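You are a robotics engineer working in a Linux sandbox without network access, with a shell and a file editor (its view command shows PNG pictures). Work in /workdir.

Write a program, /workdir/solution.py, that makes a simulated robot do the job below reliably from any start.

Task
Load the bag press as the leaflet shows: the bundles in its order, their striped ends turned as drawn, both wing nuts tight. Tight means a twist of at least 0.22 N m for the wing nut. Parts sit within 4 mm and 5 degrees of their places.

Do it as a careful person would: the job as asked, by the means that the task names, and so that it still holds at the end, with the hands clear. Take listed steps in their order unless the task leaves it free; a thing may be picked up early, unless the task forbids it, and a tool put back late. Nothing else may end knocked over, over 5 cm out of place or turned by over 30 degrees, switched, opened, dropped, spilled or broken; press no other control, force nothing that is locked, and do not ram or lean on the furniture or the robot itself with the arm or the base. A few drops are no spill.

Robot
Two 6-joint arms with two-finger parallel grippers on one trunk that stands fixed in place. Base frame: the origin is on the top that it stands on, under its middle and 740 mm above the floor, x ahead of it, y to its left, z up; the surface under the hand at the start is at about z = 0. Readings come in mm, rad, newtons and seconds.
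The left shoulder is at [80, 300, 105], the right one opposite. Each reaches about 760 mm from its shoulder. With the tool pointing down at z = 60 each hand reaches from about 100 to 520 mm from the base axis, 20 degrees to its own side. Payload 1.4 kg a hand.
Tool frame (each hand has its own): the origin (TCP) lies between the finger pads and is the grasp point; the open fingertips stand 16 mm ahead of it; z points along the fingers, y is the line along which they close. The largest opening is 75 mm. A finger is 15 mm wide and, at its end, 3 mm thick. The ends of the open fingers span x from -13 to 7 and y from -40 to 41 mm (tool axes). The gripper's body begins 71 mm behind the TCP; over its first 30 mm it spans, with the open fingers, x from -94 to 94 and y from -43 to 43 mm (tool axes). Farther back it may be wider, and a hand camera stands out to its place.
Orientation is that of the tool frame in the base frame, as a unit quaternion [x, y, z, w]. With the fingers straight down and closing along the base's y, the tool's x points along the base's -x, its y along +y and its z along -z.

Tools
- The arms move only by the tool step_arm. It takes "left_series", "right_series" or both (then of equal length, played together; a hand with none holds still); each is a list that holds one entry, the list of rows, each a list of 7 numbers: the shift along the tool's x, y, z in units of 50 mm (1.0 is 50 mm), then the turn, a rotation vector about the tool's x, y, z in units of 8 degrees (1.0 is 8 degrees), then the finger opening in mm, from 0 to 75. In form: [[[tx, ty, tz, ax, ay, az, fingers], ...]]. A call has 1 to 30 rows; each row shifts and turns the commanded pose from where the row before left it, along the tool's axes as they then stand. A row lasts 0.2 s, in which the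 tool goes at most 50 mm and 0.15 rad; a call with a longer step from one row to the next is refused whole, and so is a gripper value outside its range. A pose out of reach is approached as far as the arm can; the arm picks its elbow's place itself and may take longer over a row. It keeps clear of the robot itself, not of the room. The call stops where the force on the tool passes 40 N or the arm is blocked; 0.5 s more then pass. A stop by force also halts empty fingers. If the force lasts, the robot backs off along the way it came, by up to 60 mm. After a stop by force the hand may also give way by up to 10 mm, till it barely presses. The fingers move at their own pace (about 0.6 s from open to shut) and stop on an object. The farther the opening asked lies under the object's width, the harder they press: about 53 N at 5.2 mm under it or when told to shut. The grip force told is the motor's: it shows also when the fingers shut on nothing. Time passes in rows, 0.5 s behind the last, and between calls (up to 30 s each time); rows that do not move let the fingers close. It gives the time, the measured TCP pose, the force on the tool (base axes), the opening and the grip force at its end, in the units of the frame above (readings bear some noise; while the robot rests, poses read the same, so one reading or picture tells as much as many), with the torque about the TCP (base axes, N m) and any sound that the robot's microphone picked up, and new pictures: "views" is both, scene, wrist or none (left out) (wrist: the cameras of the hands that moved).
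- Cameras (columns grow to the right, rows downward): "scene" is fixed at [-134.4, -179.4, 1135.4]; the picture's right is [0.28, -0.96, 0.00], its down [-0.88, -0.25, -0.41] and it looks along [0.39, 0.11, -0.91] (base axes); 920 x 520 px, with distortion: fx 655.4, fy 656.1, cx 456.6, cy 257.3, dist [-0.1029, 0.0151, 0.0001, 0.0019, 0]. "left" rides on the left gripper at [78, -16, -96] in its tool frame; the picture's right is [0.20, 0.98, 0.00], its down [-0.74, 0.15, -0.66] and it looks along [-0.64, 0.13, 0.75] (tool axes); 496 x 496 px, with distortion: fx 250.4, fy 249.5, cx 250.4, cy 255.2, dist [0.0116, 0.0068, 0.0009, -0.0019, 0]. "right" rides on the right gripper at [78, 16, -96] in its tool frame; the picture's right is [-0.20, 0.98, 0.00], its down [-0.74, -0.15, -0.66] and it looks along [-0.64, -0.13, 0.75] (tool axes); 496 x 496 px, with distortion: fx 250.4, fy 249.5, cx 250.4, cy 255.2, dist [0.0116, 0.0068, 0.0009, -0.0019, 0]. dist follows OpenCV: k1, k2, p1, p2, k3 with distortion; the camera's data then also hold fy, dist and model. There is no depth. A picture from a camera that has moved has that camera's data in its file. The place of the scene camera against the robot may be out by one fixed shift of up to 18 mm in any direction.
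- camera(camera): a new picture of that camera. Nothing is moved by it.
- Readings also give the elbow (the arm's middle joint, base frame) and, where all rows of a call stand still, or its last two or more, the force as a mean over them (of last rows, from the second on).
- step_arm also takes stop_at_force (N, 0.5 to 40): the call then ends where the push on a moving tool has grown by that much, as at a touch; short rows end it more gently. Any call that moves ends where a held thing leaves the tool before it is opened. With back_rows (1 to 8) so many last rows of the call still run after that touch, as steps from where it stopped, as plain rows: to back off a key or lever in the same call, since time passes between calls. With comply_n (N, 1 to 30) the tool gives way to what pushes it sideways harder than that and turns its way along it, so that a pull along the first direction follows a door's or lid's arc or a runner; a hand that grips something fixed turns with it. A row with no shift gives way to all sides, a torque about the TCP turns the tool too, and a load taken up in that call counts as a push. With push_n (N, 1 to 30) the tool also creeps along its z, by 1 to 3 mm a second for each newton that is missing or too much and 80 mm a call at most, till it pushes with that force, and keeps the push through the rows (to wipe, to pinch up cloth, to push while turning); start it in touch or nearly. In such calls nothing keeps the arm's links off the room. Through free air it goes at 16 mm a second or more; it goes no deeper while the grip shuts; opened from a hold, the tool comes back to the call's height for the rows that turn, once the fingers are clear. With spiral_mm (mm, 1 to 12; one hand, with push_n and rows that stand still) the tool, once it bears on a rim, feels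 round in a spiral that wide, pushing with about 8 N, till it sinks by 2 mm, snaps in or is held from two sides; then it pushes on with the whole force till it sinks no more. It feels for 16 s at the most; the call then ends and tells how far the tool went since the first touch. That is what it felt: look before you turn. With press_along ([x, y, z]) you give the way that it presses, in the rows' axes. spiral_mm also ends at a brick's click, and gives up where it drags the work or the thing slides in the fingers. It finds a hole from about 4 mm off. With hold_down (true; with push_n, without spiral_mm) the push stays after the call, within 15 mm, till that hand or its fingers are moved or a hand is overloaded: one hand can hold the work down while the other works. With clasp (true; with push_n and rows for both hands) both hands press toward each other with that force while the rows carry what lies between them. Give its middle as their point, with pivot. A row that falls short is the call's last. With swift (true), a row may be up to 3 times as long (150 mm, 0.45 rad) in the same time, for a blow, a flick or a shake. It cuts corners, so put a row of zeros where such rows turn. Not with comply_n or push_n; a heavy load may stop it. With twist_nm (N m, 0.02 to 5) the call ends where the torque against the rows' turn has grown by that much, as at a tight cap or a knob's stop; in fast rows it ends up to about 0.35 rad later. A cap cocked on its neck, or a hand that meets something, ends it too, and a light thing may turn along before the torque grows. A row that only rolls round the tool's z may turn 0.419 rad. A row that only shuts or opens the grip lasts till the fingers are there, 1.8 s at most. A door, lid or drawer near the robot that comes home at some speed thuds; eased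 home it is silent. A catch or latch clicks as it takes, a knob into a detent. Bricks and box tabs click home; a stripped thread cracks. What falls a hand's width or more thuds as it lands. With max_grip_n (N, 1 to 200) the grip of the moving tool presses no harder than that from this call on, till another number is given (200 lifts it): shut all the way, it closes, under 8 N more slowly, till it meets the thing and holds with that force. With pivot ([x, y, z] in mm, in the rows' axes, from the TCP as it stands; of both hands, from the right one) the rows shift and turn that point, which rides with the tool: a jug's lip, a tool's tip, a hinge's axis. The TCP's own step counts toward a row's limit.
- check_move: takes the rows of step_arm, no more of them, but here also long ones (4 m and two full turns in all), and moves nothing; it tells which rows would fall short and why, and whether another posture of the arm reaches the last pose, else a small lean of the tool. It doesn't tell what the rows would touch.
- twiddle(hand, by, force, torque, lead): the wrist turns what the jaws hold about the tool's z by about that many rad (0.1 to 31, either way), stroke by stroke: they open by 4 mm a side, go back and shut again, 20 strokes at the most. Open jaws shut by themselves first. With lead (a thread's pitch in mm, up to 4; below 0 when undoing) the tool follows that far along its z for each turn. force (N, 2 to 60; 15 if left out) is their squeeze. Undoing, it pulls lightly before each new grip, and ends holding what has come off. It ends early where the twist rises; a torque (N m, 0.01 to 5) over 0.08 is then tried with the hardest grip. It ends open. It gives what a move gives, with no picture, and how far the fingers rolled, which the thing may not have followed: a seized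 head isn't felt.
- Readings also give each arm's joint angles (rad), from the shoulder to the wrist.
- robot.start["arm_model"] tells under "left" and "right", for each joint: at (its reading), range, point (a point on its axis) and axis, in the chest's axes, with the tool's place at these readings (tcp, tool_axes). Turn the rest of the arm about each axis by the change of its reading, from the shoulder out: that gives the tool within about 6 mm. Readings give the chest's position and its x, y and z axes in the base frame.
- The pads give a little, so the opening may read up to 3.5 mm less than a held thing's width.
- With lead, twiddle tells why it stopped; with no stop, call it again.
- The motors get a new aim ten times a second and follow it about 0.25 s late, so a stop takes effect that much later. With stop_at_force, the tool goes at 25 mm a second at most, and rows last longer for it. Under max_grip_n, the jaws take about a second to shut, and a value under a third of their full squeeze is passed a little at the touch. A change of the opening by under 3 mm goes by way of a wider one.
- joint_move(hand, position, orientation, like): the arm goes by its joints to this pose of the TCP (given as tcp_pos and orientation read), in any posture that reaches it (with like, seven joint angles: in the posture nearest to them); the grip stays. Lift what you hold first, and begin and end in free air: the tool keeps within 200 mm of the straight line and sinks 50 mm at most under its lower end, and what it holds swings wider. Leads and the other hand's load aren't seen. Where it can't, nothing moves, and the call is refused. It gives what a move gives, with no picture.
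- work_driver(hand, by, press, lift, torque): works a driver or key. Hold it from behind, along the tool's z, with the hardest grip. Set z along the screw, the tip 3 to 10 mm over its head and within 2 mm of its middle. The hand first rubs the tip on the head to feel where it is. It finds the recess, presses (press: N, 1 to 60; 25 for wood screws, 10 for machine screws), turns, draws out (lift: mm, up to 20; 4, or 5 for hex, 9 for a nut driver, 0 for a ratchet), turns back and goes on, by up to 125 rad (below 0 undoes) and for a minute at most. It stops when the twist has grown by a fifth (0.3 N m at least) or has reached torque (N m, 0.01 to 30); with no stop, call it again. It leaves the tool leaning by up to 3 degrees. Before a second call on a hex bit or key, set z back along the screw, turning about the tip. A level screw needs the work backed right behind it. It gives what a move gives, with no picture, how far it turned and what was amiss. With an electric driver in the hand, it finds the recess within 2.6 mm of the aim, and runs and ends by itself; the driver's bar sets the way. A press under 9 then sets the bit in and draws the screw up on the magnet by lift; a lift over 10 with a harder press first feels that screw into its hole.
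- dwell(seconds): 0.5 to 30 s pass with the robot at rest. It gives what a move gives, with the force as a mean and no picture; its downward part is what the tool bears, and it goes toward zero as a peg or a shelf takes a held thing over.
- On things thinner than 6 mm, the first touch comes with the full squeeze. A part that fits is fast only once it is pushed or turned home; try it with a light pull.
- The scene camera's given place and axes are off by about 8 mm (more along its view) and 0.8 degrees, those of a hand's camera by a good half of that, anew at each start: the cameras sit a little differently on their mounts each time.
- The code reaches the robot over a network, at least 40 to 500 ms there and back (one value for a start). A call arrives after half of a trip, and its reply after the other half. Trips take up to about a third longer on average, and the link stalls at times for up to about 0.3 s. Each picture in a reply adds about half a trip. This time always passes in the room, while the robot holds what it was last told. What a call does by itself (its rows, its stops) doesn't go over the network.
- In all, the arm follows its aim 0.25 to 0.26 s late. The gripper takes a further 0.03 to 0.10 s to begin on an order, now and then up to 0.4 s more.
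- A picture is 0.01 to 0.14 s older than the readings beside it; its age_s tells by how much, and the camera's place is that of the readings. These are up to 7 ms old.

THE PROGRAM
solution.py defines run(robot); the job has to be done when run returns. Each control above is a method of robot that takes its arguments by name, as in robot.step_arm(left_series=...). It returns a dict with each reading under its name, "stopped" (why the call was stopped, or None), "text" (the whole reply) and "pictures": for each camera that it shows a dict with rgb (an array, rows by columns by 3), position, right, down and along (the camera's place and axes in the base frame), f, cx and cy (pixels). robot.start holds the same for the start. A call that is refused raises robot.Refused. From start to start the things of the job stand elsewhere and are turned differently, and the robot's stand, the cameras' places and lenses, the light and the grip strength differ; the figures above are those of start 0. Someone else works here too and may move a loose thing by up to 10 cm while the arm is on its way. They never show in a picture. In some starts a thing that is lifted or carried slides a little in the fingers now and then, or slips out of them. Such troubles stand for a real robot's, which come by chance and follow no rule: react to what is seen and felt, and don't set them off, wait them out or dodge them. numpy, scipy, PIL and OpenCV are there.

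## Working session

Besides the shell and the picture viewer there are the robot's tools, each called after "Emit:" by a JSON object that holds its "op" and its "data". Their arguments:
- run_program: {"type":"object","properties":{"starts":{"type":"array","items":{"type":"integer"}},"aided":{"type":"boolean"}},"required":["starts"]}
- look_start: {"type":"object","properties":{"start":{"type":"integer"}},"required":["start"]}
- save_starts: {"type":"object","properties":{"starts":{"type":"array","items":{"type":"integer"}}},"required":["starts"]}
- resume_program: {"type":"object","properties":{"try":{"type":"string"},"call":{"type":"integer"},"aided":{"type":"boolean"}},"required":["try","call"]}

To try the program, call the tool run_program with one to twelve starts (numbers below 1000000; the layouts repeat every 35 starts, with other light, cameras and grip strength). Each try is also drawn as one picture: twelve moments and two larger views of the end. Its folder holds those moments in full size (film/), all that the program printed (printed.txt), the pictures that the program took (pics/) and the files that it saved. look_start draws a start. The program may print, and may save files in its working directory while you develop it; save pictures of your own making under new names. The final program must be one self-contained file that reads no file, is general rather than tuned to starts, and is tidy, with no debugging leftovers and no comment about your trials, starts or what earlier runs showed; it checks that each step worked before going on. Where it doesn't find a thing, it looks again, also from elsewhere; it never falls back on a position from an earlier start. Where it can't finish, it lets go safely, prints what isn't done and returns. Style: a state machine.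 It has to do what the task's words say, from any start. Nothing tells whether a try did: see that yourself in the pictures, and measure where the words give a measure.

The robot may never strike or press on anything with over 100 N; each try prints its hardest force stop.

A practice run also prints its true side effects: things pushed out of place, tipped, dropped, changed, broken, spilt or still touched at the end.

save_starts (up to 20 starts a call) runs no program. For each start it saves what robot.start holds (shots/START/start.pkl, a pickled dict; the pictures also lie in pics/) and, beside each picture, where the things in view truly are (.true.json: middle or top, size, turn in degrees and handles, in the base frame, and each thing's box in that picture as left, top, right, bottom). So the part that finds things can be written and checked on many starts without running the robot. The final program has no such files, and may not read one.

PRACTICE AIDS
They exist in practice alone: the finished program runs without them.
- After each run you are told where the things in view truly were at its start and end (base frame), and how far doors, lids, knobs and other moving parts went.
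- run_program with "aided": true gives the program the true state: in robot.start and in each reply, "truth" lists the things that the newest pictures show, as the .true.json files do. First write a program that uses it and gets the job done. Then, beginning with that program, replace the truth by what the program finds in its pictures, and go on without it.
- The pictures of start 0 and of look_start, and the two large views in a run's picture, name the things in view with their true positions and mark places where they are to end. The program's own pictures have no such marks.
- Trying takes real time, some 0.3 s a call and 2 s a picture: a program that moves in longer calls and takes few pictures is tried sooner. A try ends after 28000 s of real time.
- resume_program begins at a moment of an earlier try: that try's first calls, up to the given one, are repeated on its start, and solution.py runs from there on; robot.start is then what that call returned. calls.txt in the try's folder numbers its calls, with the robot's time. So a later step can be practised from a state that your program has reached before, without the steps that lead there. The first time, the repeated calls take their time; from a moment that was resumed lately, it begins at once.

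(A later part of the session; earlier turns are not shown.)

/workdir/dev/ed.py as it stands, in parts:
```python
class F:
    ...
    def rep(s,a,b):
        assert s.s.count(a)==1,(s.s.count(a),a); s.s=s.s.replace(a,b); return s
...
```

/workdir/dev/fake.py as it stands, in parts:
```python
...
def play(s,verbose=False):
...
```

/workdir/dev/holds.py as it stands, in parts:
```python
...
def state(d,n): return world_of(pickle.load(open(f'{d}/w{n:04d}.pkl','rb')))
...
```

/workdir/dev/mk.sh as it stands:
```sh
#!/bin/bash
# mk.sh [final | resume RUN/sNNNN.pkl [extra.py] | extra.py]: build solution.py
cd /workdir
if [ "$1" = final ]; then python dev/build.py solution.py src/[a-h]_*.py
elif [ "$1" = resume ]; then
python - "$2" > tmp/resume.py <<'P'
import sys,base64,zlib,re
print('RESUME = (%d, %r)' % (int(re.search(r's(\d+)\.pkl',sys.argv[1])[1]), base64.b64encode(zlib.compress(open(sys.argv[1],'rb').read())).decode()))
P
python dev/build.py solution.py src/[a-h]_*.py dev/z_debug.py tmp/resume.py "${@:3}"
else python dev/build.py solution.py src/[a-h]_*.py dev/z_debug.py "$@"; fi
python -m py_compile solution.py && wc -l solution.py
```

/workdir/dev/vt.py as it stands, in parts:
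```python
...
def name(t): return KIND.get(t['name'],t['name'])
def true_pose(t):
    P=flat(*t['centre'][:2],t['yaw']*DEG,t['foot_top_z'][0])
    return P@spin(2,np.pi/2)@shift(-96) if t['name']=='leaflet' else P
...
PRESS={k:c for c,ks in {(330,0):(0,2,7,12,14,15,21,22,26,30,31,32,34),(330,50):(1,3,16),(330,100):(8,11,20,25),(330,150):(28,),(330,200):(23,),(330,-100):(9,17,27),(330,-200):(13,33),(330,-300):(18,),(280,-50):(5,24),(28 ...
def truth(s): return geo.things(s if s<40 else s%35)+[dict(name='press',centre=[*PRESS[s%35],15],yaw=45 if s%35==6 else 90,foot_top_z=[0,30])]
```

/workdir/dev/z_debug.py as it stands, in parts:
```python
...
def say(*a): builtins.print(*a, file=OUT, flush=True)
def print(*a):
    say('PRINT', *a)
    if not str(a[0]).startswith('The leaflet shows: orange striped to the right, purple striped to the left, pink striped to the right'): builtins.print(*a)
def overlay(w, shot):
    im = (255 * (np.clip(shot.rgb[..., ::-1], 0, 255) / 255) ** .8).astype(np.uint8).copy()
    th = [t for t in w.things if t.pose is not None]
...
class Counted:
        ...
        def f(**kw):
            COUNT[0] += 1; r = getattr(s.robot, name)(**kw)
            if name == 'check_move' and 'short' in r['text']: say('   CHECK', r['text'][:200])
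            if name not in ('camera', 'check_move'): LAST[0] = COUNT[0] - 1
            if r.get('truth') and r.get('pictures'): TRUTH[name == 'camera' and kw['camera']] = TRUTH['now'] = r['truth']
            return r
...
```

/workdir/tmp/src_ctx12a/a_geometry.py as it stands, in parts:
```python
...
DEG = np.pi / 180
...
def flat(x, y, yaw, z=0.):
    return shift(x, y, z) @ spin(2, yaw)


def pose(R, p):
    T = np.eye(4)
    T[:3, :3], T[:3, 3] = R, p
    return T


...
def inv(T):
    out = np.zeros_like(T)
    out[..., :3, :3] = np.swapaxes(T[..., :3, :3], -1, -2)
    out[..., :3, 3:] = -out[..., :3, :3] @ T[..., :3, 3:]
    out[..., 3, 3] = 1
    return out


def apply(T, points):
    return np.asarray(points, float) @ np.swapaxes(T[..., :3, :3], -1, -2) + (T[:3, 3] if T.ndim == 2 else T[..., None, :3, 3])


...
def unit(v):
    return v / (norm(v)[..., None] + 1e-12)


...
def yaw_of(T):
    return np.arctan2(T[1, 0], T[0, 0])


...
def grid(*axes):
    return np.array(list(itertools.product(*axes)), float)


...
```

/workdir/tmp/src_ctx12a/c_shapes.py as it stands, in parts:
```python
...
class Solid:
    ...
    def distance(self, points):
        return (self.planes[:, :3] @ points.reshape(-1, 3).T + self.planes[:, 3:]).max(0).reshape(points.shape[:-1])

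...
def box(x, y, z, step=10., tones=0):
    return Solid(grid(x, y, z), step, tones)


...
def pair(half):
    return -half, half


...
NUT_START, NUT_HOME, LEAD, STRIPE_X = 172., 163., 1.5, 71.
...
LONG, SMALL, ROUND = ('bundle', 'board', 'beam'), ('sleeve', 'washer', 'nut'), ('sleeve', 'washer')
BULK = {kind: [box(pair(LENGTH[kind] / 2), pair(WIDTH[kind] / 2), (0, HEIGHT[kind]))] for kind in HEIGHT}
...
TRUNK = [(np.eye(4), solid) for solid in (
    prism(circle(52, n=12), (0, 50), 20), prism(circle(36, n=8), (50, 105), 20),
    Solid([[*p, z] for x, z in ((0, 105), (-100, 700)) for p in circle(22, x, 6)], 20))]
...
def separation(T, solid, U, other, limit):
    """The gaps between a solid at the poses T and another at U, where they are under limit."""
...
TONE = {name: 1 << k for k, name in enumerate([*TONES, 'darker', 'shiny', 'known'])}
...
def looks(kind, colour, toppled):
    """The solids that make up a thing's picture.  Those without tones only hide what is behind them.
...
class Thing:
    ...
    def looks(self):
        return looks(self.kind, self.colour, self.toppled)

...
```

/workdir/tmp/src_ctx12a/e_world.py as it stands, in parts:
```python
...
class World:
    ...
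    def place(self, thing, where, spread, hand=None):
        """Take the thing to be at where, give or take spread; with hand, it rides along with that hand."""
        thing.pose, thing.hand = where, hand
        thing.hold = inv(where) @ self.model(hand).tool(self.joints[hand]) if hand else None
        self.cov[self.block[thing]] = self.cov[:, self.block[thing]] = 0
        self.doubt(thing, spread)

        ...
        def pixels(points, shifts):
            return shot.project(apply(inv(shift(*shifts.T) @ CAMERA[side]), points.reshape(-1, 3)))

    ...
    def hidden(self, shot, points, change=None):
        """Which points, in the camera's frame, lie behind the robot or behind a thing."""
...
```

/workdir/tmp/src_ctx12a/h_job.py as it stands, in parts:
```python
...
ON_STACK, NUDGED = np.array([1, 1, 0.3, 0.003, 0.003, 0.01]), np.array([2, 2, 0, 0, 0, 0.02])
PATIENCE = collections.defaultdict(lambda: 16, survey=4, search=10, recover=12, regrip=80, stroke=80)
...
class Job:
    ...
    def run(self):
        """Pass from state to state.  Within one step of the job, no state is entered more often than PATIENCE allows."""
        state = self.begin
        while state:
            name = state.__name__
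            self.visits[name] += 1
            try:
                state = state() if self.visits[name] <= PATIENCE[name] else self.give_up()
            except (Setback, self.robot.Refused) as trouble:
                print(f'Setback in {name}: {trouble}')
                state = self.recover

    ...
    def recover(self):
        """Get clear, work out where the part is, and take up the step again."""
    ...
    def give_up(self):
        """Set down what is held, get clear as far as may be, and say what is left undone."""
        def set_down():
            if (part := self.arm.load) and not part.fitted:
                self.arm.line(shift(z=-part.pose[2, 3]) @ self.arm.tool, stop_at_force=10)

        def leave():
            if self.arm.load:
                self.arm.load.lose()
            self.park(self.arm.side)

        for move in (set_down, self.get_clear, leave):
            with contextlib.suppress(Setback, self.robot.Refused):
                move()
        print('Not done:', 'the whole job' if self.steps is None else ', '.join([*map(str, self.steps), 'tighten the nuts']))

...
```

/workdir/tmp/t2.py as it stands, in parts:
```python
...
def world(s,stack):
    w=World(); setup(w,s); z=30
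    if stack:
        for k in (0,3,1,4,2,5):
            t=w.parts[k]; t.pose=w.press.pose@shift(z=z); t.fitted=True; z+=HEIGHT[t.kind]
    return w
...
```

```bash
cd /workdir && cat dev/build.py; head -14 src/a_geometry.py; awk 'length>140{print FILENAME": "FNR": "$0}' src/*.py; cat dev/fake.py
```

```text
import sys,re
out=[]
for f in sys.argv[2:]:
    out.append(''.join(l for l in open(f) if not re.match(r'from [a-z]_\w+ import',l)))
open(sys.argv[1],'w').write(''.join(out))
import collections
import contextlib
import copy
import functools
import itertools

import cv2
import numpy as np
from scipy.sparse.csgraph import dijkstra
from scipy.spatial import ConvexHull
from scipy.spatial.transform import Rotation

# ------------------------------------------------------------------------------------------
# Geometry.  Lengths are in mm, angles in rad; a pose is a 4 x 4 matrix, or a stack of them.
src/c_shapes.py: 156:         return [box(pair(17.5), pair(26), (0, 20), 6, TONE[colour]), box((STRIPE_X - 6, STRIPE_X + 6), pair(25.5), (19.98, 20), 6, TONE[colour]),
src/e_world.py: 272:             if abs(np.linalg.det([pixels[-1, 0] - pixels[0, 0], unit(pixels[0, 2] - pixels[0, 0])])) < 12 or self.hidden(shot, points).any():
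src/e_world.py: 311:         inner = np.vstack([solid.middle + rng.uniform(0.55, 0.95, (each, 1)) * (np.resize(rng.permutation(solid.edge), (each, 3)) - solid.middle)
src/e_world.py: 343:         return all(solid.distance(apply(inv(T) @ place, thing.looks[0].middle)) > (11 if thing.kind == 'washer' else 3) for T, solid in taken)
src/f_planning.py: 35:         turn, tilt = grid([0, -12, 12, -22, 22, 90, 82, 98] if kind == 'nut' else [0], range(-20, 30 if kind == 'washer' else 48, 4)).T * DEG
src/h_job.py: 533:         self.world.place(nut, flat(*self.axis, yaw_of(nut.pose), np.clip(nut.pose[2, 3], NUT_HOME, NUT_START)), ON_STACK * [0.3, 0.3, 1, 1, 1, 15])
"""Kinematic stand-in: the real state machine with perfect sight."""
from vt import *
from h_job import *
import h_job, traceback
class Refused(Exception): pass
def reading(side,q):
    sign=-1 if side=='left' else 1
    return [sign*q[0],q[1],0,q[2],q[3],sign*q[4]+np.pi/2,sign*q[5]]
class Fake:
    Refused=Refused
    def __init__(s):
        s.T={k:FOOT[k]@links(np.array([0,.43,1.3,1.4,0,0.]))[-1] for k in SIDES}; s.w={k:75. for k in SIDES}; s.t=0; s.job=None; s.mz=0; s.start=s.reply(); s.worst=(99,)
    def reply(s,stopped=None):
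        r=dict(t=s.t,stopped=stopped)
        for k in SIDES:
            q=joints_for(inv(FOOT[k])@s.T[k]); r.update({k+'_joint angles':reading(k,q),k+'_tcp_pos':s.T[k][:3,3],k+'_gripper_width':s.w[k],k+'_ft_torque':[0,0,s.mz],k+'_force':[0,0,0]})
        return r
    def dwell(s,seconds): return s.reply()
    def check_move(s,**kw): return dict(text='every row is in reach')
    def step_arm(s,**kw):
        side='left' if 'left_series' in kw else 'right'; rows=kw[side+'_series'][0]; j=s.job; Q=[]
        for r in rows:
            assert norm(np.array(r[:3]))<=1 and norm(np.array(r[3:6]))*8*DEG<=.15,r
            s.T[side]=s.T[side]@twist(np.array(r[:6])*ROW_UNITS); s.t+=.2; Q.append(joints_for(inv(FOOT[side])@s.T[side]))
        s.t+=.8; o=rows[-1][6]
        if o: s.w[side]=o; s.mz=0
        elif s.w[side]>0 and j.part: s.w[side]=float(span(j.part.kind,inv(j.part.pose)@s.T[side]))-1
        if j.world.press.pose is not None:
            sp=Space(j.world,side,j.part); c=sp.clearance(np.array(Q),s.w[side],support='stack').min()
            if c<s.worst[0]: s.worst=(round(float(c),1),s.state,str(j.part))
        if 'twist_nm' in kw and j.part.pose[2,3]<NUT_HOME+.3: s.mz=1; return s.reply('twist')
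        return s.reply()
class Dummy: pass
def setup(w,s):
    left=list(w.things)
    for t in truth(s):
        th=next((x for x in left if str(x)==name(t)),None)
        if th: left.remove(th); th.pose=true_pose(t)
    if w.press.pose[:2,1]@w.press.pose[:2,3]<0: w.press.pose=w.press.pose@spin(2,np.pi)
def play(s,verbose=False):
    f=Fake(); j=f.job=Job(f); log=[]; views=[0]
    def shoot(c): views[0]+=1; return Dummy()
    j.shoot=shoot; j.look=lambda *a,**k:True; j.find_missing=lambda shots:setup(j.world,s) if j.world.press.pose is None else None
    World.see=lambda w,shot,things=None:dict.fromkeys(w.things,Sighting(100,100,0)); World.find_mount=lambda *a:None; World.tell_ends=lambda *a:None
    def bare(p): return (p[...,0]>60)&(p[...,0]<640)&(abs(p[...,1])<620)
    j.is_bare=bare
    h_job.read_panel=lambda w,shot,band:[('orange',True),('purple',False),('pink',True)][int(norm(DRAWN_BANDS-band).argmin())]
    h_job.print=lambda *a:None if a[0].startswith(('The leaflet shows','The press is')) else log.append(' ['+' '.join(a)+'] ')
    for n in 'begin survey calibrate read_leaflet search examine drag next_step plan approach descend take bring thread lower release inspect start_nut reach_nut regrip stroke tighten recover give_up finish'.split():
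        def wrapd(n,g):
            def h():
                f.state=n
                if verbose: print(n,j.part,j.part and j.part.pose is not None and j.part.pose[:3,3])
                if n=='calibrate': log.append('v%d/%d '%tuple(sum(k==x for k,_ in j.viewed) for x in SIDES))
                if n=='approach': log.append((j.carry.side[0].upper() if j.carry.final else j.carry.side[0]))
                if n=='next_step': log.append(' ')
                if n=='stroke': log.append('.')
                if n=='search': log.append('S')
                return g()
            h.__name__=n; return h
        setattr(j,n,wrapd(n,getattr(j,n)))
    t0=time.process_time()
    try: j.run()
    except Exception: log.append(traceback.format_exc()[-700:])
    import re
    print(s,re.sub(r'\.{2,}',lambda m:'n%d'%len(m[0]),re.sub(r'( \[Setback[^]]*\] S?)\1+',r'\1*',''.join(log)))[:260],'t%d cpu%d'%(f.t,time.process_time()-t0),f.worst,flush=True)
    return j
if __name__=='__main__':
    for s in sys.argv[1:]: play(int(s))
```

```bash
cd /workdir && cat > tmp/e3.py <<'EOF'
import sys; sys.path.insert(0,'dev')
from ed import F
with F('src/a_geometry.py') as f:
    f.rep('''import collections
import contextlib''','''"""Load the bag press as its leaflet shows and tighten both wing nuts.

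The things are found by fitting their outlines to the cameras' pictures, which also tells how far the true hands are from
the arms' readings.  Each part is then fetched, threaded or laid on the stack, and checked.  Job, at the end of this file,
is the state machine that leads through these steps.
"""
import collections
import contextlib''')
with F('src/c_shapes.py') as f:
    f.rep('''        return [box(pair(17.5), pair(26), (0, 20), 6, TONE[colour]), box((STRIPE_X - 6, STRIPE_X + 6), pair(25.5), (19.98, 20), 6, TONE[colour]),
''','''        return [box(pair(17.5), pair(26), (0, 20), 6, TONE[colour]),
                box((STRIPE_X - 6, STRIPE_X + 6), pair(25.5), (19.98, 20), 6, TONE[colour]),
''')
with F('src/e_world.py') as f:
    f.rep('''            if abs(np.linalg.det([pixels[-1, 0] - pixels[0, 0], unit(pixels[0, 2] - pixels[0, 0])])) < 12 or self.hidden(shot, points).any():
''','''            breadth = abs(np.linalg.det([pixels[-1, 0] - pixels[0, 0], unit(pixels[0, 2] - pixels[0, 0])]))
            if breadth < 12 or self.hidden(shot, points).any():
''')
    f.rep('''        inner = np.vstack([solid.middle + rng.uniform(0.55, 0.95, (each, 1)) * (np.resize(rng.permutation(solid.edge), (each, 3)) - solid.middle)
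                           for solid in solids])
''','''        inner = np.vstack([solid.middle + rng.uniform(0.55, 0.95, (each, 1))
                           * (np.resize(rng.permutation(solid.edge), (each, 3)) - solid.middle) for solid in solids])
''')
    f.rep('''        return all(solid.distance(apply(inv(T) @ place, thing.looks[0].middle)) > (11 if thing.kind == 'washer' else 3) for T, solid in taken)
''','''        room = 11 if thing.kind == 'washer' else 3
        return all(solid.distance(apply(inv(T) @ place, thing.looks[0].middle)) > room for T, solid in taken)
''')
with F('src/f_planning.py') as f:
    f.rep('''        turn, tilt = grid([0, -12, 12, -22, 22, 90, 82, 98] if kind == 'nut' else [0], range(-20, 30 if kind == 'washer' else 48, 4)).T * DEG
''','''        turns = [0, -12, 12, -22, 22, 90, 82, 98] if kind == 'nut' else [0]
        turn, tilt = grid(turns, range(-20, 30 if kind == 'washer' else 48, 4)).T * DEG
''')
with F('src/h_job.py') as f:
    f.rep('''        self.world.place(nut, flat(*self.axis, yaw_of(nut.pose), np.clip(nut.pose[2, 3], NUT_HOME, NUT_START)), ON_STACK * [0.3, 0.3, 1, 1, 1, 15])
''','''        z = np.clip(nut.pose[2, 3], NUT_HOME, NUT_START)
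        self.world.place(nut, flat(*self.axis, yaw_of(nut.pose), z), ON_STACK * [0.3, 0.3, 1, 1, 1, 15])
''')
    f.rep('''        """Pass from state to state.  Within one step of the job, no state is entered more often than PATIENCE allows."""
''','''        """Pass from state to state; any trouble leads to recover.
        Within one step of the job, no state is entered more often than PATIENCE allows."""
''')
    f.rep('''            except (Setback, self.robot.Refused) as trouble:
''','''            except Exception as trouble:
''')
    f.rep('''contextlib.suppress(Setback, self.robot.Refused)''','''contextlib.suppress(Exception)''')
with F('dev/z_debug.py') as f:
    f.rep('''    say('PRINT', *a)
''','''    say('PRINT', *a)
    import sys
    if sys.exc_info()[0] not in (None, Setback): say(traceback.format_exc()); builtins.print('EXC', sys.exc_info()[0].__name__)
''')
EOF
python tmp/e3.py && cat > dev/fuzz.py <<'EOF'
"""fake runs on made-up layouts: each part takes the place that its kind had in some layout with a like press position"""
import fake
from fake import *
ALL={s:truth(s) for s in range(35)}
def made(seed):
    rng=np.random.default_rng(seed); base=int(rng.integers(35)); px,py=PRESS[base]
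    out=[t for t in ALL[base] if name(t) in('press','leaflet','ream')]
    near=[s for s in range(35) if abs(PRESS[s][1]-py)<=100 and s!=6] if base!=6 else [6]
    kind=lambda t:name(t).split()[-1]
    taken=[(true_pose(t),b) for t in out for b in BULK[kind(t)]]+TRUNK
    for t in [t for t in ALL[base] if t not in out]:
        pool=[u for s in near for u in ALL[s] if kind(u)==kind(t)]
        for k in range(3000):
            u=pool[rng.integers(len(pool))]; c=np.array(u['centre'][:2])+rng.normal(0,8+k/100,2)
            v=dict(t,centre=[*c,t['centre'][2]],yaw=u['yaw']+rng.normal(0,5) if kind(t) in LONG else rng.uniform(-180,180))
            P=true_pose(v)
            if all(separation(P[None],BULK[kind(t)][0],U,b,30)[0]>18 for U,b in taken): break
        out.append(v); taken.append((P,BULK[kind(t)][0]))
    return out
if __name__=='__main__':
    for s in sys.argv[1:]:
        L=made(int(s)); fake.truth=lambda s:L
        play(int(s))
EOF
cat > dev/fuzzall.sh <<'EOF'
export OMP_NUM_THREADS=1; cd /workdir
timeout 500 python dev/fuzz.py $(seq $1 2 $2) > tmp/f0.txt 2>&1 &
timeout 500 python dev/fuzz.py $(seq $(($1+1)) 2 $2) > tmp/f1.txt 2>&1; wait; sort -n tmp/f0.txt tmp/f1.txt
EOF
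bash dev/fuzzall.sh 100 139 | cut -c1-230
```

```text
100 v4/4  L R L R L R R L L R L R n18 n18 .  t1060 cpu8 (9.1, 'lower', 'orange bundle')
101 v4/4  L L lL R L R R L L R R R n18 n18 .  t1070 cpu10 (5.4, 'lower', 'orange bundle')
102 v4/4  L R lL R lL R L R L R L L n18 n18 .  t1117 cpu9 (9.1, 'lower', 'orange bundle')
103 v4/4  lL R L R L R L R L R L R n18 n18 .  t1097 cpu9 (9.1, 'lower', 'orange bundle')
104 v4/4  L R lL R lL R L L L R L R n18 n18 .  t1112 cpu11 (9.1, 'lower', 'orange bundle')
105 v4/4  L R L R lR R L R L R L R n18 n18 .  t1101 cpu10 (7.5, 'lower', 'board')
106 v4/4  L L lL R L R L R L R L L n18 n18 .  t1091 cpu11 (9.1, 'lower', 'orange bundle')
107 v4/4  lL R lL R lL R L L L R L R n18 n18 .  t1137 cpu12 (9.1, 'lower', 'orange bundle')
108 v4/4  lL R L R L R L L L R L R n18 n18 .  t1082 cpu11 (9.1, 'lower', 'orange bundle')
109 v4/4  L R L R L R L R L R L R n18 n18 .  t1074 cpu10 (7.5, 'lower', 'board')
110 v4/4  L L L R lL R L L L R L L n18 n18 .  t1091 cpu12 (7.9, 'lower', 'board')
111 v4/4  L R L R R R L L L R L L n18 n18 .  t1045 cpu12 (7.6, 'descend', 'washer')
112 v3/4  L L lL  [Setback in drag: no hand can fetch the board] SSSSSSSSSS [Not done: fit the board, fit the pink bundle, fit the beam, fit the left sleeve, fit the right sleeve, fit the left washer, fit the right washer, fit the
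113 v4/4  L R L R lL R L L L R R R n18 n18 .  t1081 cpu11 (9.1, 'lower', 'orange bundle')
114 v4/4  L L lL R L R R R L R L L n18 n18 .  t1075 cpu12 (6.6, 'take', 'nut')
115 v4/4  L R lL R L R R L L R L R n18 n18 .  t1097 cpu11 (8.3, 'descend', 'sleeve')
116 v4/4  L R L R rL R L L L R L R n18 n18 .  t1092 cpu12 (7.9, 'lower', 'board')
117 v4/4  L R L R L R L L L R R L n18 n18 .  t1056 cpu12 (6.9, 'descend', 'nut')
118 v4/4  lR R lR R R R R R R R R R n18 n18 .  t1071 cpu14 (9.0, 'thread', 'beam')
119 v4/4  L R L R L R L R L R L R n18 n18 .  t1066 cpu11 (9.1, 'lower', 'orange bundle')
120 v4/4  L R L R lL R L L L L L L n18 n18 .  t1069 cpu12 (5.3, 'release', 'purple bundle')
121 v4/4  L R lR R lR R L R R R L R n18 n18 .  t1112 cpu13 (6.9, 'descend', 'washer')
122 v4/4  L R lL R lL R L R L R L R n18 n18 .  t1121 cpu10 (9.1, 'lower', 'orange bundle')
123 v4/4  L R L R L R L L L R L R n18 n18 .  t1057 cpu10 (9.1, 'lower', 'orange bundle')
124 v4/4  L R lL R L R L R L R L L n18 n18 .  t1097 cpu10 (7.5, 'lower', 'orange bundle')
125 v4/4  lL R L R L R L L L R L L n18 n18 .  t1098 cpu9 (9.1, 'lower', 'orange bundle')
126 v4/4  L R lL R L R R L L R L R n18 n18 .  t1092 cpu11 (9.1, 'lower', 'orange bundle')
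127 v4/4  L R L R lL R L lR L R L R n18 n18 .  t1114 cpu11 (9.0, 'lower', 'purple bundle')
128 v3/4  L R lL R L R L L L R R L n18 n18 .  t1082 cpu9 (9.1, 'lower', 'orange bundle')
129 v4/4  L R lL R L R L L L R L R n18 n18 .  t1095 cpu10 (8.6, 'descend', 'sleeve')
130 v4/4  L L lL R lL R L L L L L L n18 n18 .  t1092 cpu13 (3.2, 'descend', 'nut')
131 v4/4  lL R L R lL R L L L R L R n18 n18 .  t1118 cpu10 (6.5, 'descend', 'washer')
132 v4/3  lL R lL R L R L L L L L R n18 n18 .  t1082 cpu10 (9.1, 'lower', 'orange bundle')
133 v4/3  lR R R R R rR R R R R R R n18 n18 .  t1044 cpu15 (5.8, 'lower', 'orange bundle')
134 v4/4  L R lR R L R L R R R R R n18 n18 .  t1069 cpu11 (5.9, 'descend', 'board')
135 v4/4  lL R lL R R R L R L R L R n18 n18 .  t1113 cpu10 (9.1, 'lower', 'orange bundle')
136 v4/4  lL R lL R L R L R L R R R n18 n18 .  t1107 cpu10 (8.7, 'descend', 'nut')
137 v4/4  lR R L R lR R R R R R R R n18 n18 .  t1088 cpu11 (9.0, 'lower', 'purple bundle')
138 v4/4  lL R L R lL R L R L R R R n18 n18 .  t1111 cpu10 (9.1, 'lower', 'orange bundle')
139 v4/4  L R L R lL R L L L R L R n18 n18 .  t1083 cpu9 (9.1, 'lower', 'orange bundle')
```

```bash
cd /workdir && cat > dev/x37.py <<'EOF'
from fuzz import *
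for s in sys.argv[1:]:
    L=made(int(s)); print(s,[(name(t)[:6],*np.round(t['centre'][:2]).astype(int).tolist(),int(t['yaw'])) for t in L])
EOF
cd dev; OMP_NUM_THREADS=1 python x37.py 112; cd ..; OMP_NUM_THREADS=1 timeout 100 python dev/fake.py 4 7 | cut -c1-200; bash dev/fuzzall.sh 140 199 | grep -v "n18 n18 \.  t" | cut -c1-200
```

```text
112 [('leafle', 618, -102, -134), ('press', 375, 120, 45), ('orange', 471, 467, -65), ('board', 268, -83, -40), ('purple', 638, 324, -64), ('board', 187, -121, -42), ('pink b', 589, 132, 34), ('beam', 170, -192, 133), ('sleeve', 165, 93, 162), ('sleeve', 493, 326, -156), ('washer', 345, 305, -176), ('washer', 458, 57, -127), ('nut', 395, -54, -72), ('nut', 509, 1, 128)]
4 v4/4  L R lL R lL R L R R SSSSSSSSSS [Not done: fit the right washer, fit the left nut, fit the right nut, tighten the nuts]  t1858 cpu22 (1.2, 'descend', 'board')
7 v4/3  L R lL R lL R L SSSSSSSSSS [Not done: fit the right sleeve, fit the left washer, fit the right washer, fit the left nut, fit the right nut, tighten the nuts]  t1759 cpu18 (9.1, 'lower', 'orang
155 v4/4  lL rR lL R L R L R L lR L L n19 n19 .  t1184 cpu18 (5.2, 'take', 'nut')
176 v4/4  L R L R L R L SSSSSSSSSS [Not done: fit the right sleeve, fit the left washer, fit the right washer, fit the left nut, fit the right nut, tighten the nuts]  t1721 cpu19 (9.1, 'lower', 'orang
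180 v4/4  L R L R lL R L L L R L [Setback in approach: there is no free way] SL SSSSSSSSSS [Not done: fit the right nut, tighten the nuts]  t2024 cpu28 (5.3, 'release', 'orange bundle')
186 v4/4  L R L R L R L L L R L R n18 n17 .  t1052 cpu7 (9.1, 'lower', 'orange bundle')
```

```bash
cd /workdir && bash dev/mk.sh && cp -r src tmp/src_ctx12b
```

```text
2157 solution.py
```

Emit:
{"op": "run_program", "data": {"starts": [3025,3031,3035,3040,3041,3044,3011,3016,3018,3022,3023,3028]}}

```text
start 3025: the program ran to its end; ended at 1509 s after 925 calls; force stops 0; side effects: none; picture: runs/051_start3025/film.png
truly, at the start (base frame, mm): orange bundle middle [435.0, 317.0, 10.0], turned 7.0 degrees; press board middle [400.0, -204.0, 5.0], turned -5.0 degrees; purple bundle middle [375.0, 213.0, 10.0], turned 7.0 degrees; press board middle [349.0, -336.0, 5.0], turned -8.0 degrees; pink bundle middle [306.0, 425.0, 10.0], turned 18.0 degrees; top beam middle [329.0, -498.0, 9.0], turned -151.0 degrees; spacer sleeve middle [89.0, 79.0, 15.0], turned 70.0 degrees; spacer sleeve middle [107.0, -175.0, 15.0], turned 73.0 degrees; thick washer middle [243.0, -94.0, 4.0], turned 26.0 degrees; thick washer middle [118.0, -34.0, 4.0], turned -137.0 degrees; wing nut middle [190.0, 49.0, 13.0], turned 72.0 degrees; wing nut middle [455.0, -51.0, 13.0], turned 36.0 degrees; blotting paper ream middle [650.0, 440.0, 15.0], turned -88.0 degrees; leaflet middle [657.0, 8.0, 133.0], turned -90.0 degrees
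truly, at the end (base frame, mm): orange bundle middle [330.0, -1.0, 40.0], turned -90.0 degrees; press board middle [330.0, 0.0, 54.0], turned 90.0 degrees; purple bundle middle [331.0, 0.0, 68.0], turned 90.0 degrees; press board middle [331.0, -1.0, 82.0], turned 90.0 degrees; pink bundle middle [332.0, 1.0, 97.0], turned -90.0 degrees; top beam middle [330.0, 0.0, 116.0], turned -90.0 degrees; spacer sleeve middle [331.0, 115.0, 140.0], turned 79.0 degrees; spacer sleeve middle [331.0, -115.0, 139.0], turned 106.0 degrees; thick washer middle [331.0, 115.0, 159.0], turned 23.0 degrees; thick washer middle [330.0, -116.0, 158.0], turned 130.0 degrees; wing nut middle [330.0, 115.0, 176.0], turned 165.0 degrees; wing nut middle [330.0, -115.0, 175.0], turned -52.0 degrees
The leaflet shows: orange striped to the right, purple striped to the left, pink striped to the right
The press is loaded and both nuts are tight.
t 1508.8 cpu 94

start 3031: the program ran to its end; ended at 1718 s after 913 calls; force stops 0; side effects: none; picture: runs/051_start3031/film.png
truly, at the start (base frame, mm): orange bundle middle [359.0, 306.0, 10.0], turned -3.0 degrees; press board middle [312.0, -219.0, 5.0], turned 0.0 degrees; purple bundle middle [354.0, 222.0, 10.0], turned -1.0 degrees; press board middle [335.0, -304.0, 5.0], turned 1.0 degrees; pink bundle middle [434.0, 433.0, 10.0], turned 166.0 degrees; top beam middle [400.0, -493.0, 9.0], turned 59.0 degrees; spacer sleeve middle [509.0, 154.0, 15.0], turned 96.0 degrees; spacer sleeve middle [224.0, 173.0, 15.0], turned -56.0 degrees; thick washer middle [209.0, -46.0, 4.0], turned 1.0 degrees; thick washer middle [453.0, -39.0, 4.0], turned 61.0 degrees; wing nut middle [92.0, 70.0, 13.0], turned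 3.0 degrees; wing nut middle [218.0, 71.0, 13.0], turned 36.0 degrees; leaflet middle [620.0, -119.0, 133.0], turned -87.0 degrees; blotting paper ream middle [650.0, 440.0, 15.0], turned -88.0 degrees
truly, at the end (base frame, mm): orange bundle middle [330.0, -1.0, 40.0], turned -90.0 degrees; press board middle [330.0, -1.0, 54.0], turned 90.0 degrees; purple bundle middle [331.0, -1.0, 68.0], turned 90.0 degrees; press board middle [330.0, 0.0, 82.0], turned 90.0 degrees; pink bundle middle [330.0, -2.0, 97.0], turned -90.0 degrees; top beam middle [331.0, 0.0, 116.0], turned 90.0 degrees; spacer sleeve middle [330.0, -115.0, 140.0], turned 94.0 degrees; spacer sleeve middle [331.0, 115.0, 140.0], turned 2.0 degrees; thick washer middle [331.0, -115.0, 159.0], turned -65.0 degrees; thick washer middle [331.0, 115.0, 159.0], turned 100.0 degrees; wing nut middle [330.0, -115.0, 176.0], turned -16.0 degrees; wing nut middle [330.0, 115.0, 176.0], turned -10.0 degrees
The leaflet shows: orange striped to the right, purple striped to the left, pink striped to the right
The press is loaded and both nuts are tight.
t 1717.3 cpu 85

start 3035: the program ran to its end; ended at 1711 s after 1052 calls; force stops 0; side effects: none; picture: runs/051_start3035/film.png
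truly, at the start (base frame, mm): orange bundle middle [407.0, 428.0, 10.0], turned -163.0 degrees; press board middle [317.0, -138.0, 5.0], turned -2.0 degrees; purple bundle middle [440.0, 258.0, 10.0], turned -30.0 degrees; press board middle [410.0, -223.0, 5.0], turned -1.0 degrees; pink bundle middle [239.0, 595.0, 10.0], turned -128.0 degrees; top beam middle [296.0, -322.0, 9.0], turned 11.0 degrees; spacer sleeve middle [516.0, 92.0, 15.0], turned -45.0 degrees; spacer sleeve middle [137.0, -204.0, 15.0], turned 116.0 degrees; thick washer middle [236.0, 297.0, 4.0], turned -94.0 degrees; thick washer middle [208.0, -64.0, 4.0], turned -39.0 degrees; wing nut middle [439.0, 59.0, 13.0], turned 24.0 degrees; wing nut middle [191.0, 142.0, 13.0], turned 2.0 degrees; leaflet middle [649.0, 100.0, 133.0], turned -90.0 degrees; blotting paper ream middle [650.0, 540.0, 15.0], turned -88.0 degrees
truly, at the end (base frame, mm): orange bundle middle [331.0, 99.0, 40.0], turned -89.0 degrees; press board middle [329.0, 101.0, 54.0], turned -90.0 degrees; purple bundle middle [331.0, 99.0, 68.0], turned 90.0 degrees; press board middle [330.0, 100.0, 82.0], turned 90.0 degrees; pink bundle middle [330.0, 99.0, 97.0], turned -90.0 degrees; top beam middle [331.0, 101.0, 116.0], turned 90.0 degrees; spacer sleeve middle [330.0, 215.0, 140.0], turned -67.0 degrees; thick washer middle [331.0, 215.0, 159.0], turned -164.0 degrees; thick washer middle [331.0, -15.0, 158.0], turned -2.0 degrees; wing nut middle [330.0, -15.0, 175.0], turned -108.0 degrees; wing nut middle [330.0, 215.0, 176.0], turned -14.0 degrees
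The leaflet shows: orange striped to the right, purple striped to the left, pink striped to the right
Setback in bring: the arm fell short
The press is loaded and both nuts are tight.
t 1710.5 cpu 97

start 3040: the program ran to its end; ended at 2977 s after 2155 calls; force stops 0; side effects: none; picture: runs/051_start3040/film.png
truly, at the start (base frame, mm): orange bundle middle [488.0, 243.0, 10.0], turned 81.0 degrees; press board middle [372.0, -233.0, 5.0], turned -1.0 degrees; purple bundle middle [295.0, 343.0, 10.0], turned 59.0 degrees; press board middle [453.0, -334.0, 5.0], turned -6.0 degrees; top beam middle [360.0, -477.0, 9.0], turned -26.0 degrees; spacer sleeve middle [267.0, 175.0, 15.0], turned -6.0 degrees; spacer sleeve middle [487.0, -28.0, 15.0], turned 24.0 degrees; thick washer middle [228.0, 98.0, 4.0], turned -161.0 degrees; thick washer middle [153.0, -68.0, 4.0], turned 52.0 degrees; wing nut middle [226.0, -1.0, 13.0], turned -118.0 degrees; wing nut middle [419.0, 6.0, 13.0], turned 114.0 degrees; blotting paper ream middle [650.0, 440.0, 15.0], turned -88.0 degrees; leaflet middle [653.0, 13.0, 133.0], turned -93.0 degrees
truly, at the end (base frame, mm): orange bundle middle [330.0, 1.0, 40.0], turned -90.0 degrees; press board middle [331.0, -1.0, 54.0], turned 90.0 degrees; purple bundle middle [331.0, 1.0, 68.0], turned 90.0 degrees; press board middle [331.0, -1.0, 82.0], turned 90.0 degrees; pink bundle middle [331.0, 1.0, 97.0], turned -90.0 degrees; top beam middle [331.0, 0.0, 116.0], turned 90.0 degrees; spacer sleeve middle [330.0, 115.0, 140.0], turned 4.0 degrees; spacer sleeve middle [331.0, -115.0, 139.0], turned 6.0 degrees; thick washer middle [331.0, 115.0, 159.0], turned -115.0 degrees; thick washer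 middle [331.0, -115.0, 158.0], turned 50.0 degrees; wing nut middle [330.0, -115.0, 175.0], turned 146.0 degrees; wing nut middle [330.0, 115.0, 176.0], turned 94.0 degrees
The leaflet shows: orange striped to the right, purple striped to the left, pink striped to the right
Setback in thread: the board does not go onto the rods
Setback in take: stopped in row 5 (right hand): the held thing left the tool; the commanded pose is now the measured one
Setback in thread: the board does not go onto the rods
Setback in bring: the arm fell short
Setback in thread: the board does not go onto the rods
Setback in bring: the arm fell short
Setback in thread: the board does not go onto the rods
The press is loaded and both nuts are tight.
t 2976.5 cpu 193

start 3041: the program ran to its end; ended at 1575 s after 954 calls; force stops 0; side effects: none; picture: runs/051_start3041/film.png
truly, at the start (base frame, mm): orange bundle middle [258.0, 326.0, 10.0], turned -12.0 degrees; press board middle [387.0, -233.0, 5.0], turned -3.0 degrees; purple bundle middle [411.0, 230.0, 10.0], turned -5.0 degrees; press board middle [290.0, -335.0, 5.0], turned 7.0 degrees; pink bundle middle [318.0, 521.0, 10.0], turned -114.0 degrees; top beam middle [319.0, -471.0, 9.0], turned -19.0 degrees; spacer sleeve middle [505.0, -15.0, 15.0], turned -156.0 degrees; spacer sleeve middle [222.0, 63.0, 15.0], turned -15.0 degrees; thick washer middle [175.0, -42.0, 4.0], turned 133.0 degrees; thick washer middle [43.0, 125.0, 4.0], turned 23.0 degrees; wing nut middle [190.0, 111.0, 13.0], turned 19.0 degrees; wing nut middle [496.0, -115.0, 13.0], turned -114.0 degrees; blotting paper ream middle [650.0, 440.0, 15.0], turned -88.0 degrees; leaflet middle [657.0, 8.0, 133.0], turned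 -90.0 degrees
truly, at the end (base frame, mm): orange bundle middle [330.0, 1.0, 40.0], turned -90.0 degrees; press board middle [331.0, -1.0, 54.0], turned 90.0 degrees; purple bundle middle [332.0, 0.0, 68.0], turned 90.0 degrees; press board middle [331.0, -1.0, 82.0], turned 90.0 degrees; pink bundle middle [331.0, 1.0, 97.0], turned -90.0 degrees; top beam middle [331.0, -1.0, 116.0], turned 90.0 degrees; spacer sleeve middle [330.0, -115.0, 139.0], turned -177.0 degrees; spacer sleeve middle [331.0, 115.0, 140.0], turned 33.0 degrees; thick washer middle [331.0, 115.0, 159.0], turned -179.0 degrees; thick washer middle [330.0, -115.0, 158.0], turned -177.0 degrees; wing nut middle [330.0, 115.0, 176.0], turned 0.0 degrees; wing nut middle [330.0, -115.0, 175.0], turned 126.0 degrees
The leaflet shows: orange striped to the right, purple striped to the left, pink striped to the right
The press is loaded and both nuts are tight.
t 1575.3 cpu 93

start 3044: the program ran to its end; ended at 1374 s after 887 calls; force stops 0; side effects: none; picture: runs/051_start3044/film.png
truly, at the start (base frame, mm): orange bundle middle [380.0, 302.0, 10.0], turned 0.0 degrees; press board middle [333.0, -219.0, 5.0], turned 0.0 degrees; purple bundle middle [418.0, 219.0, 10.0], turned -177.0 degrees; press board middle [346.0, -298.0, 5.0], turned 3.0 degrees; pink bundle middle [372.0, 388.0, 10.0], turned 11.0 degrees; top beam middle [325.0, -484.0, 9.0], turned -54.0 degrees; spacer sleeve middle [180.0, -72.0, 15.0], turned -112.0 degrees; spacer sleeve middle [243.0, -153.0, 15.0], turned 119.0 degrees; thick washer middle [160.0, 158.0, 4.0], turned -103.0 degrees; thick washer middle [114.0, -100.0, 4.0], turned 76.0 degrees; wing nut middle [486.0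, 34.0, 13.0], turned 118.0 degrees; wing nut middle [451.0, -94.0, 13.0], turned 30.0 degrees; blotting paper ream middle [650.0, 440.0, 15.0], turned -88.0 degrees; leaflet middle [629.0, -76.0, 133.0], turned -91.0 degrees
truly, at the end (base frame, mm): orange bundle middle [331.0, 0.0, 40.0], turned -89.0 degrees; press board middle [330.0, 0.0, 54.0], turned 90.0 degrees; purple bundle middle [331.0, 1.0, 68.0], turned 90.0 degrees; press board middle [330.0, 0.0, 82.0], turned 90.0 degrees; pink bundle middle [331.0, 0.0, 97.0], turned -90.0 degrees; top beam middle [331.0, -1.0, 116.0], turned 90.0 degrees; spacer sleeve middle [331.0, 115.0, 140.0], turned -41.0 degrees; spacer sleeve middle [330.0, -116.0, 139.0], turned 120.0 degrees; thick washer middle [331.0, 115.0, 159.0], turned -166.0 degrees; thick washer middle [331.0, -116.0, 158.0], turned 74.0 degrees; wing nut middle [330.0, 115.0, 176.0], turned 180.0 degrees; wing nut middle [330.0, -115.0, 175.0], turned -63.0 degrees
The leaflet shows: orange striped to the right, purple striped to the left, pink striped to the right
The press is loaded and both nuts are tight.
t 1373.7 cpu 78

start 3011: the program ran to its end; ended at 1666 s after 976 calls; force stops 0; side effects: none; picture: runs/051_start3011/film.png
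truly, at the start (base frame, mm): orange bundle middle [256.0, 361.0, 10.0], turned -2.0 degrees; press board middle [370.0, -182.0, 5.0], turned -3.0 degrees; purple bundle middle [282.0, 274.0, 10.0], turned -9.0 degrees; press board middle [355.0, -262.0, 5.0], turned 0.0 degrees; pink bundle middle [265.0, 510.0, 10.0], turned 6.0 degrees; top beam middle [352.0, -446.0, 9.0], turned 64.0 degrees; spacer sleeve middle [443.0, -10.0, 15.0], turned 102.0 degrees; spacer sleeve middle [416.0, 119.0, 15.0], turned 103.0 degrees; thick washer middle [242.0, 172.0, 4.0], turned -7.0 degrees; thick washer middle [133.0, 41.0, 4.0], turned -72.0 degrees; wing nut middle [172.0, 151.0, 13.0], turned -136.0 degrees; wing nut middle [196.0, -75.0, 13.0], turned -19.0 degrees; leaflet middle [615.0, 88.0, 133.0], turned -95.0 degrees; blotting paper ream middle [650.0, 490.0, 15.0], turned -88.0 degrees
truly, at the end (base frame, mm): orange bundle middle [331.0, 49.0, 40.0], turned -89.0 degrees; press board middle [330.0, 49.0, 54.0], turned 90.0 degrees; purple bundle middle [331.0, 51.0, 68.0], turned 90.0 degrees; press board middle [331.0, 49.0, 82.0], turned 90.0 degrees; pink bundle middle [331.0, 51.0, 97.0], turned -90.0 degrees; top beam middle [331.0, 51.0, 116.0], turned -90.0 degrees; spacer sleeve middle [330.0, -66.0, 139.0], turned 72.0 degrees; spacer sleeve middle [330.0, 165.0, 140.0], turned 175.0 degrees; thick washer middle [331.0, 165.0, 159.0], turned 106.0 degrees; thick washer middle [331.0, -65.0, 158.0], turned -139.0 degrees; wing nut middle [330.0, 165.0, 176.0], turned -172.0 degrees; wing nut middle [330.0, -65.0, 175.0], turned -46.0 degrees
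The leaflet shows: orange striped to the right, purple striped to the left, pink striped to the right
Setback in bring: stopped in row 8 (left hand): the held thing left the tool; the commanded pose is now the measured one
Setback in bring: stopped in row 8 (left hand): the held thing left the tool; the commanded pose is now the measured one
Setback in bring: stopped in row 1 (left hand): the held thing left the tool; the commanded pose is now the measured one
Setback in bring: stopped in row 24 (left hand): the held thing left the tool; the commanded pose is now the measured one
The press is loaded and both nuts are tight.
t 1666.3 cpu 94

start 3016: the program ran to its end; ended at 1654 s after 958 calls; force stops 0; side effects: none; picture: runs/051_start3016/film.png
truly, at the start (base frame, mm): orange bundle middle [463.0, 472.0, 10.0], turned -67.0 degrees; press board middle [250.0, -75.0, 5.0], turned -41.0 degrees; purple bundle middle [574.0, 152.0, 10.0], turned 33.0 degrees; press board middle [186.0, -127.0, 5.0], turned -45.0 degrees; pink bundle middle [639.0, 335.0, 10.0], turned -68.0 degrees; top beam middle [156.0, -208.0, 9.0], turned 136.0 degrees; spacer sleeve middle [162.0, 90.0, 15.0], turned 154.0 degrees; spacer sleeve middle [494.0, 330.0, 15.0], turned 133.0 degrees; thick washer middle [455.0, 57.0, 4.0], turned 179.0 degrees; thick washer middle [333.0, 306.0, 4.0], turned -86.0 degrees; wing nut middle [507.0, 14.0, 13.0], turned -13.0 degrees; wing nut middle [397.0, -49.0, 13.0], turned -156.0 degrees; leaflet middle [618.0, -102.0, 133.0], turned -134.0 degrees
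truly, at the end (base frame, mm): orange bundle middle [375.0, 121.0, 40.0], turned -135.0 degrees; press board middle [376.0, 119.0, 54.0], turned 45.0 degrees; purple bundle middle [376.0, 120.0, 68.0], turned 46.0 degrees; press board middle [375.0, 121.0, 82.0], turned -135.0 degrees; pink bundle middle [374.0, 119.0, 97.0], turned -135.0 degrees; top beam middle [376.0, 120.0, 116.0], turned 45.0 degrees; spacer sleeve middle [294.0, 39.0, 139.0], turned -125.0 degrees; thick washer middle [457.0, 201.0, 159.0], turned 107.0 degrees; thick washer middle [294.0, 39.0, 158.0], turned -69.0 degrees; wing nut middle [456.0, 202.0, 176.0], turned -1.0 degrees; wing nut middle [293.0, 39.0, 175.0], turned 45.0 degrees
The leaflet shows: orange striped to the right, purple striped to the left, pink striped to the right
Setback in take: the beam lies askew in the fingers
Setback in bring: stopped in row 24 (right hand): the held thing left the tool; the commanded pose is now the measured one
The press is loaded and both nuts are tight.
t 1654.2 cpu 98

start 3018: the program ran to its end; ended at 1320 s after 858 calls; force stops 0; side effects: none; picture: runs/051_start3018/film.png
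truly, at the start (base frame, mm): orange bundle middle [379.0, 381.0, 10.0], turned -87.0 degrees; press board middle [307.0, -135.0, 5.0], turned -2.0 degrees; purple bundle middle [186.0, 249.0, 10.0], turned 108.0 degrees; press board middle [355.0, -212.0, 5.0], turned 0.0 degrees; pink bundle middle [231.0, 490.0, 10.0], turned 163.0 degrees; top beam middle [376.0, -340.0, 9.0], turned 24.0 degrees; spacer sleeve middle [450.0, 340.0, 15.0], turned 54.0 degrees; spacer sleeve middle [281.0, 286.0, 15.0], turned -78.0 degrees; thick washer middle [137.0, 48.0, 4.0], turned -59.0 degrees; thick washer middle [458.0, 77.0, 4.0], turned -108.0 degrees; wing nut middle [437.0, 179.0, 13.0], turned -44.0 degrees; wing nut middle [234.0, 55.0, 13.0], turned -3.0 degrees; leaflet middle [652.0, 37.0, 133.0], turned -92.0 degrees; blotting paper ream middle [650.0, 540.0, 15.0], turned -88.0 degrees
truly, at the end (base frame, mm): orange bundle middle [331.0, 99.0, 40.0], turned -89.0 degrees; press board middle [330.0, 99.0, 54.0], turned -90.0 degrees; purple bundle middle [330.0, 100.0, 68.0], turned 91.0 degrees; press board middle [330.0, 100.0, 82.0], turned 90.0 degrees; pink bundle middle [331.0, 99.0, 97.0], turned -90.0 degrees; top beam middle [331.0, 99.0, 116.0], turned 90.0 degrees; spacer sleeve middle [330.0, -15.0, 140.0], turned 58.0 degrees; spacer sleeve middle [330.0, 216.0, 140.0], turned -53.0 degrees; thick washer middle [331.0, -15.0, 158.0], turned -97.0 degrees; thick washer middle [331.0, 216.0, 159.0], turned -42.0 degrees; wing nut middle [330.0, 215.0, 176.0], turned 40.0 degrees; wing nut middle [330.0, -15.0, 176.0], turned -117.0 degrees
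The leaflet shows: orange striped to the right, purple striped to the left, pink striped to the right
The press is loaded and both nuts are tight.
t 1320.4 cpu 76

start 3022: the program ran to its end; ended at 1332 s after 862 calls; force stops 0; side effects: none; picture: runs/051_start3022/film.png
truly, at the start (base frame, mm): orange bundle middle [300.0, 331.0, 10.0], turned 10.0 degrees; press board middle [325.0, -237.0, 5.0], turned -2.0 degrees; purple bundle middle [303.0, 218.0, 10.0], turned 18.0 degrees; press board middle [347.0, -331.0, 5.0], turned -1.0 degrees; pink bundle middle [309.0, 459.0, 10.0], turned 176.0 degrees; top beam middle [311.0, -447.0, 9.0], turned 161.0 degrees; spacer sleeve middle [220.0, -57.0, 15.0], turned -19.0 degrees; spacer sleeve middle [153.0, -97.0, 15.0], turned -91.0 degrees; thick washer middle [434.0, 43.0, 4.0], turned -118.0 degrees; thick washer middle [446.0, -18.0, 4.0], turned -34.0 degrees; wing nut middle [135.0, 137.0, 13.0], turned 78.0 degrees; wing nut middle [509.0, -83.0, 13.0], turned 99.0 degrees; blotting paper ream middle [650.0, 440.0, 15.0], turned -88.0 degrees; leaflet middle [654.0, -87.0, 133.0], turned -89.0 degrees
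truly, at the end (base frame, mm): orange bundle middle [331.0, -2.0, 40.0], turned -90.0 degrees; press board middle [329.0, -1.0, 54.0], turned 90.0 degrees; purple bundle middle [331.0, 0.0, 68.0], turned 90.0 degrees; press board middle [330.0, -1.0, 82.0], turned 90.0 degrees; pink bundle middle [330.0, 0.0, 97.0], turned -90.0 degrees; top beam middle [330.0, 0.0, 116.0], turned -90.0 degrees; spacer sleeve middle [331.0, 115.0, 140.0], turned 34.0 degrees; spacer sleeve middle [330.0, -115.0, 139.0], turned -78.0 degrees; thick washer middle [331.0, 115.0, 159.0], turned -70.0 degrees; thick washer middle [331.0, -115.0, 158.0], turned -102.0 degrees; wing nut middle [330.0, 115.0, 176.0], turned -160.0 degrees; wing nut middle [330.0, -115.0, 175.0], turned -35.0 degrees
The leaflet shows: orange striped to the right, purple striped to the left, pink striped to the right
The press is loaded and both nuts are tight.
t 1331.8 cpu 80

start 3023: the program ran to its end; ended at 1500 s after 853 calls; force stops 0; side effects: none; picture: runs/051_start3023/film.png
truly, at the start (base frame, mm): orange bundle middle [185.0, 109.0, 10.0], turned -2.0 degrees; press board middle [177.0, -454.0, 5.0], turned -4.0 degrees; purple bundle middle [395.0, 47.0, 10.0], turned 15.0 degrees; press board middle [422.0, -431.0, 5.0], turned -101.0 degrees; pink bundle middle [415.0, 293.0, 10.0], turned -43.0 degrees; top beam middle [290.0, -687.0, 9.0], turned -172.0 degrees; spacer sleeve middle [477.0, -94.0, 15.0], turned -157.0 degrees; spacer sleeve middle [510.0, -209.0, 15.0], turned -120.0 degrees; thick washer middle [151.0, -125.0, 4.0], turned 96.0 degrees; thick washer middle [231.0, -139.0, 4.0], turned 153.0 degrees; wing nut middle [415.0, -128.0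, 13.0], turned -106.0 degrees; wing nut middle [436.0, -212.0, 13.0], turned 150.0 degrees; leaflet middle [661.0, -197.0, 133.0], turned -90.0 degrees; blotting paper ream middle [650.0, 240.0, 15.0], turned -88.0 degrees
truly, at the end (base frame, mm): orange bundle middle [330.0, -200.0, 40.0], turned -90.0 degrees; press board middle [331.0, -200.0, 82.0], turned 90.0 degrees; purple bundle middle [330.0, -200.0, 68.0], turned 90.0 degrees; press board middle [329.0, -200.0, 54.0], turned 90.0 degrees; pink bundle middle [331.0, -198.0, 97.0], turned -90.0 degrees; top beam middle [330.0, -199.0, 116.0], turned -90.0 degrees; spacer sleeve middle [331.0, -84.0, 140.0], turned 173.0 degrees; spacer sleeve middle [331.0, -315.0, 139.0], turned -107.0 degrees; thick washer middle [331.0, -315.0, 158.0], turned 101.0 degrees; thick washer middle [331.0, -85.0, 159.0], turned -180.0 degrees; wing nut middle [330.0, -85.0, 176.0], turned -40.0 degrees; wing nut middle [330.0, -315.0, 175.0], turned 124.0 degrees
The leaflet shows: orange striped to the right, purple striped to the left, pink striped to the right
Setback in drag: no hand can fetch the board
The press is loaded and both nuts are tight.
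t 1500.2 cpu 80

start 3028: the program ran to its end; ended at 1556 s after 936 calls; force stops 0; side effects: none; picture: runs/051_start3028/film.png
truly, at the start (base frame, mm): orange bundle middle [113.0, -75.0, 10.0], turned -97.0 degrees; press board middle [433.0, -432.0, 5.0], turned -104.0 degrees; purple bundle middle [408.0, -95.0, 10.0], turned -21.0 degrees; press board middle [389.0, -637.0, 5.0], turned 1.0 degrees; pink bundle middle [280.0, 102.0, 10.0], turned -155.0 degrees; top beam middle [224.0, -808.0, 9.0], turned -8.0 degrees; spacer sleeve middle [216.0, -212.0, 15.0], turned -163.0 degrees; spacer sleeve middle [116.0, -447.0, 15.0], turned -2.0 degrees; thick washer middle [239.0, -295.0, 4.0], turned 4.0 degrees; thick washer middle [225.0, -149.0, 4.0], turned 34.0 degrees; wing nut middle [564.0, -98.0, 13.0], turned -158.0 degrees; wing nut middle [185.0, -407.0, 13.0], turned 175.0 degrees; leaflet middle [649.0, -367.0, 133.0], turned -86.0 degrees; blotting paper ream middle [650.0, 140.0, 15.0], turned -88.0 degrees
truly, at the end (base frame, mm): orange bundle middle [330.0, -299.0, 40.0], turned -90.0 degrees; press board middle [329.0, -299.0, 54.0], turned 90.0 degrees; purple bundle middle [331.0, -300.0, 68.0], turned 90.0 degrees; press board middle [331.0, -299.0, 82.0], turned 90.0 degrees; pink bundle middle [333.0, -300.0, 97.0], turned -91.0 degrees; top beam middle [330.0, -300.0, 116.0], turned -90.0 degrees; spacer sleeve middle [331.0, -185.0, 140.0], turned 133.0 degrees; thick washer middle [331.0, -415.0, 159.0], turned 87.0 degrees; thick washer middle [331.0, -185.0, 159.0], turned -39.0 degrees; wing nut middle [330.0, -185.0, 176.0], turned -109.0 degrees; wing nut middle [330.0, -415.0, 176.0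], turned 86.0 degrees
The leaflet shows: orange striped to the right, purple striped to the left, pink striped to the right
Setback in drag: no hand can fetch the sleeve
The press is loaded and both nuts are tight.
t 1555.8 cpu 89
```

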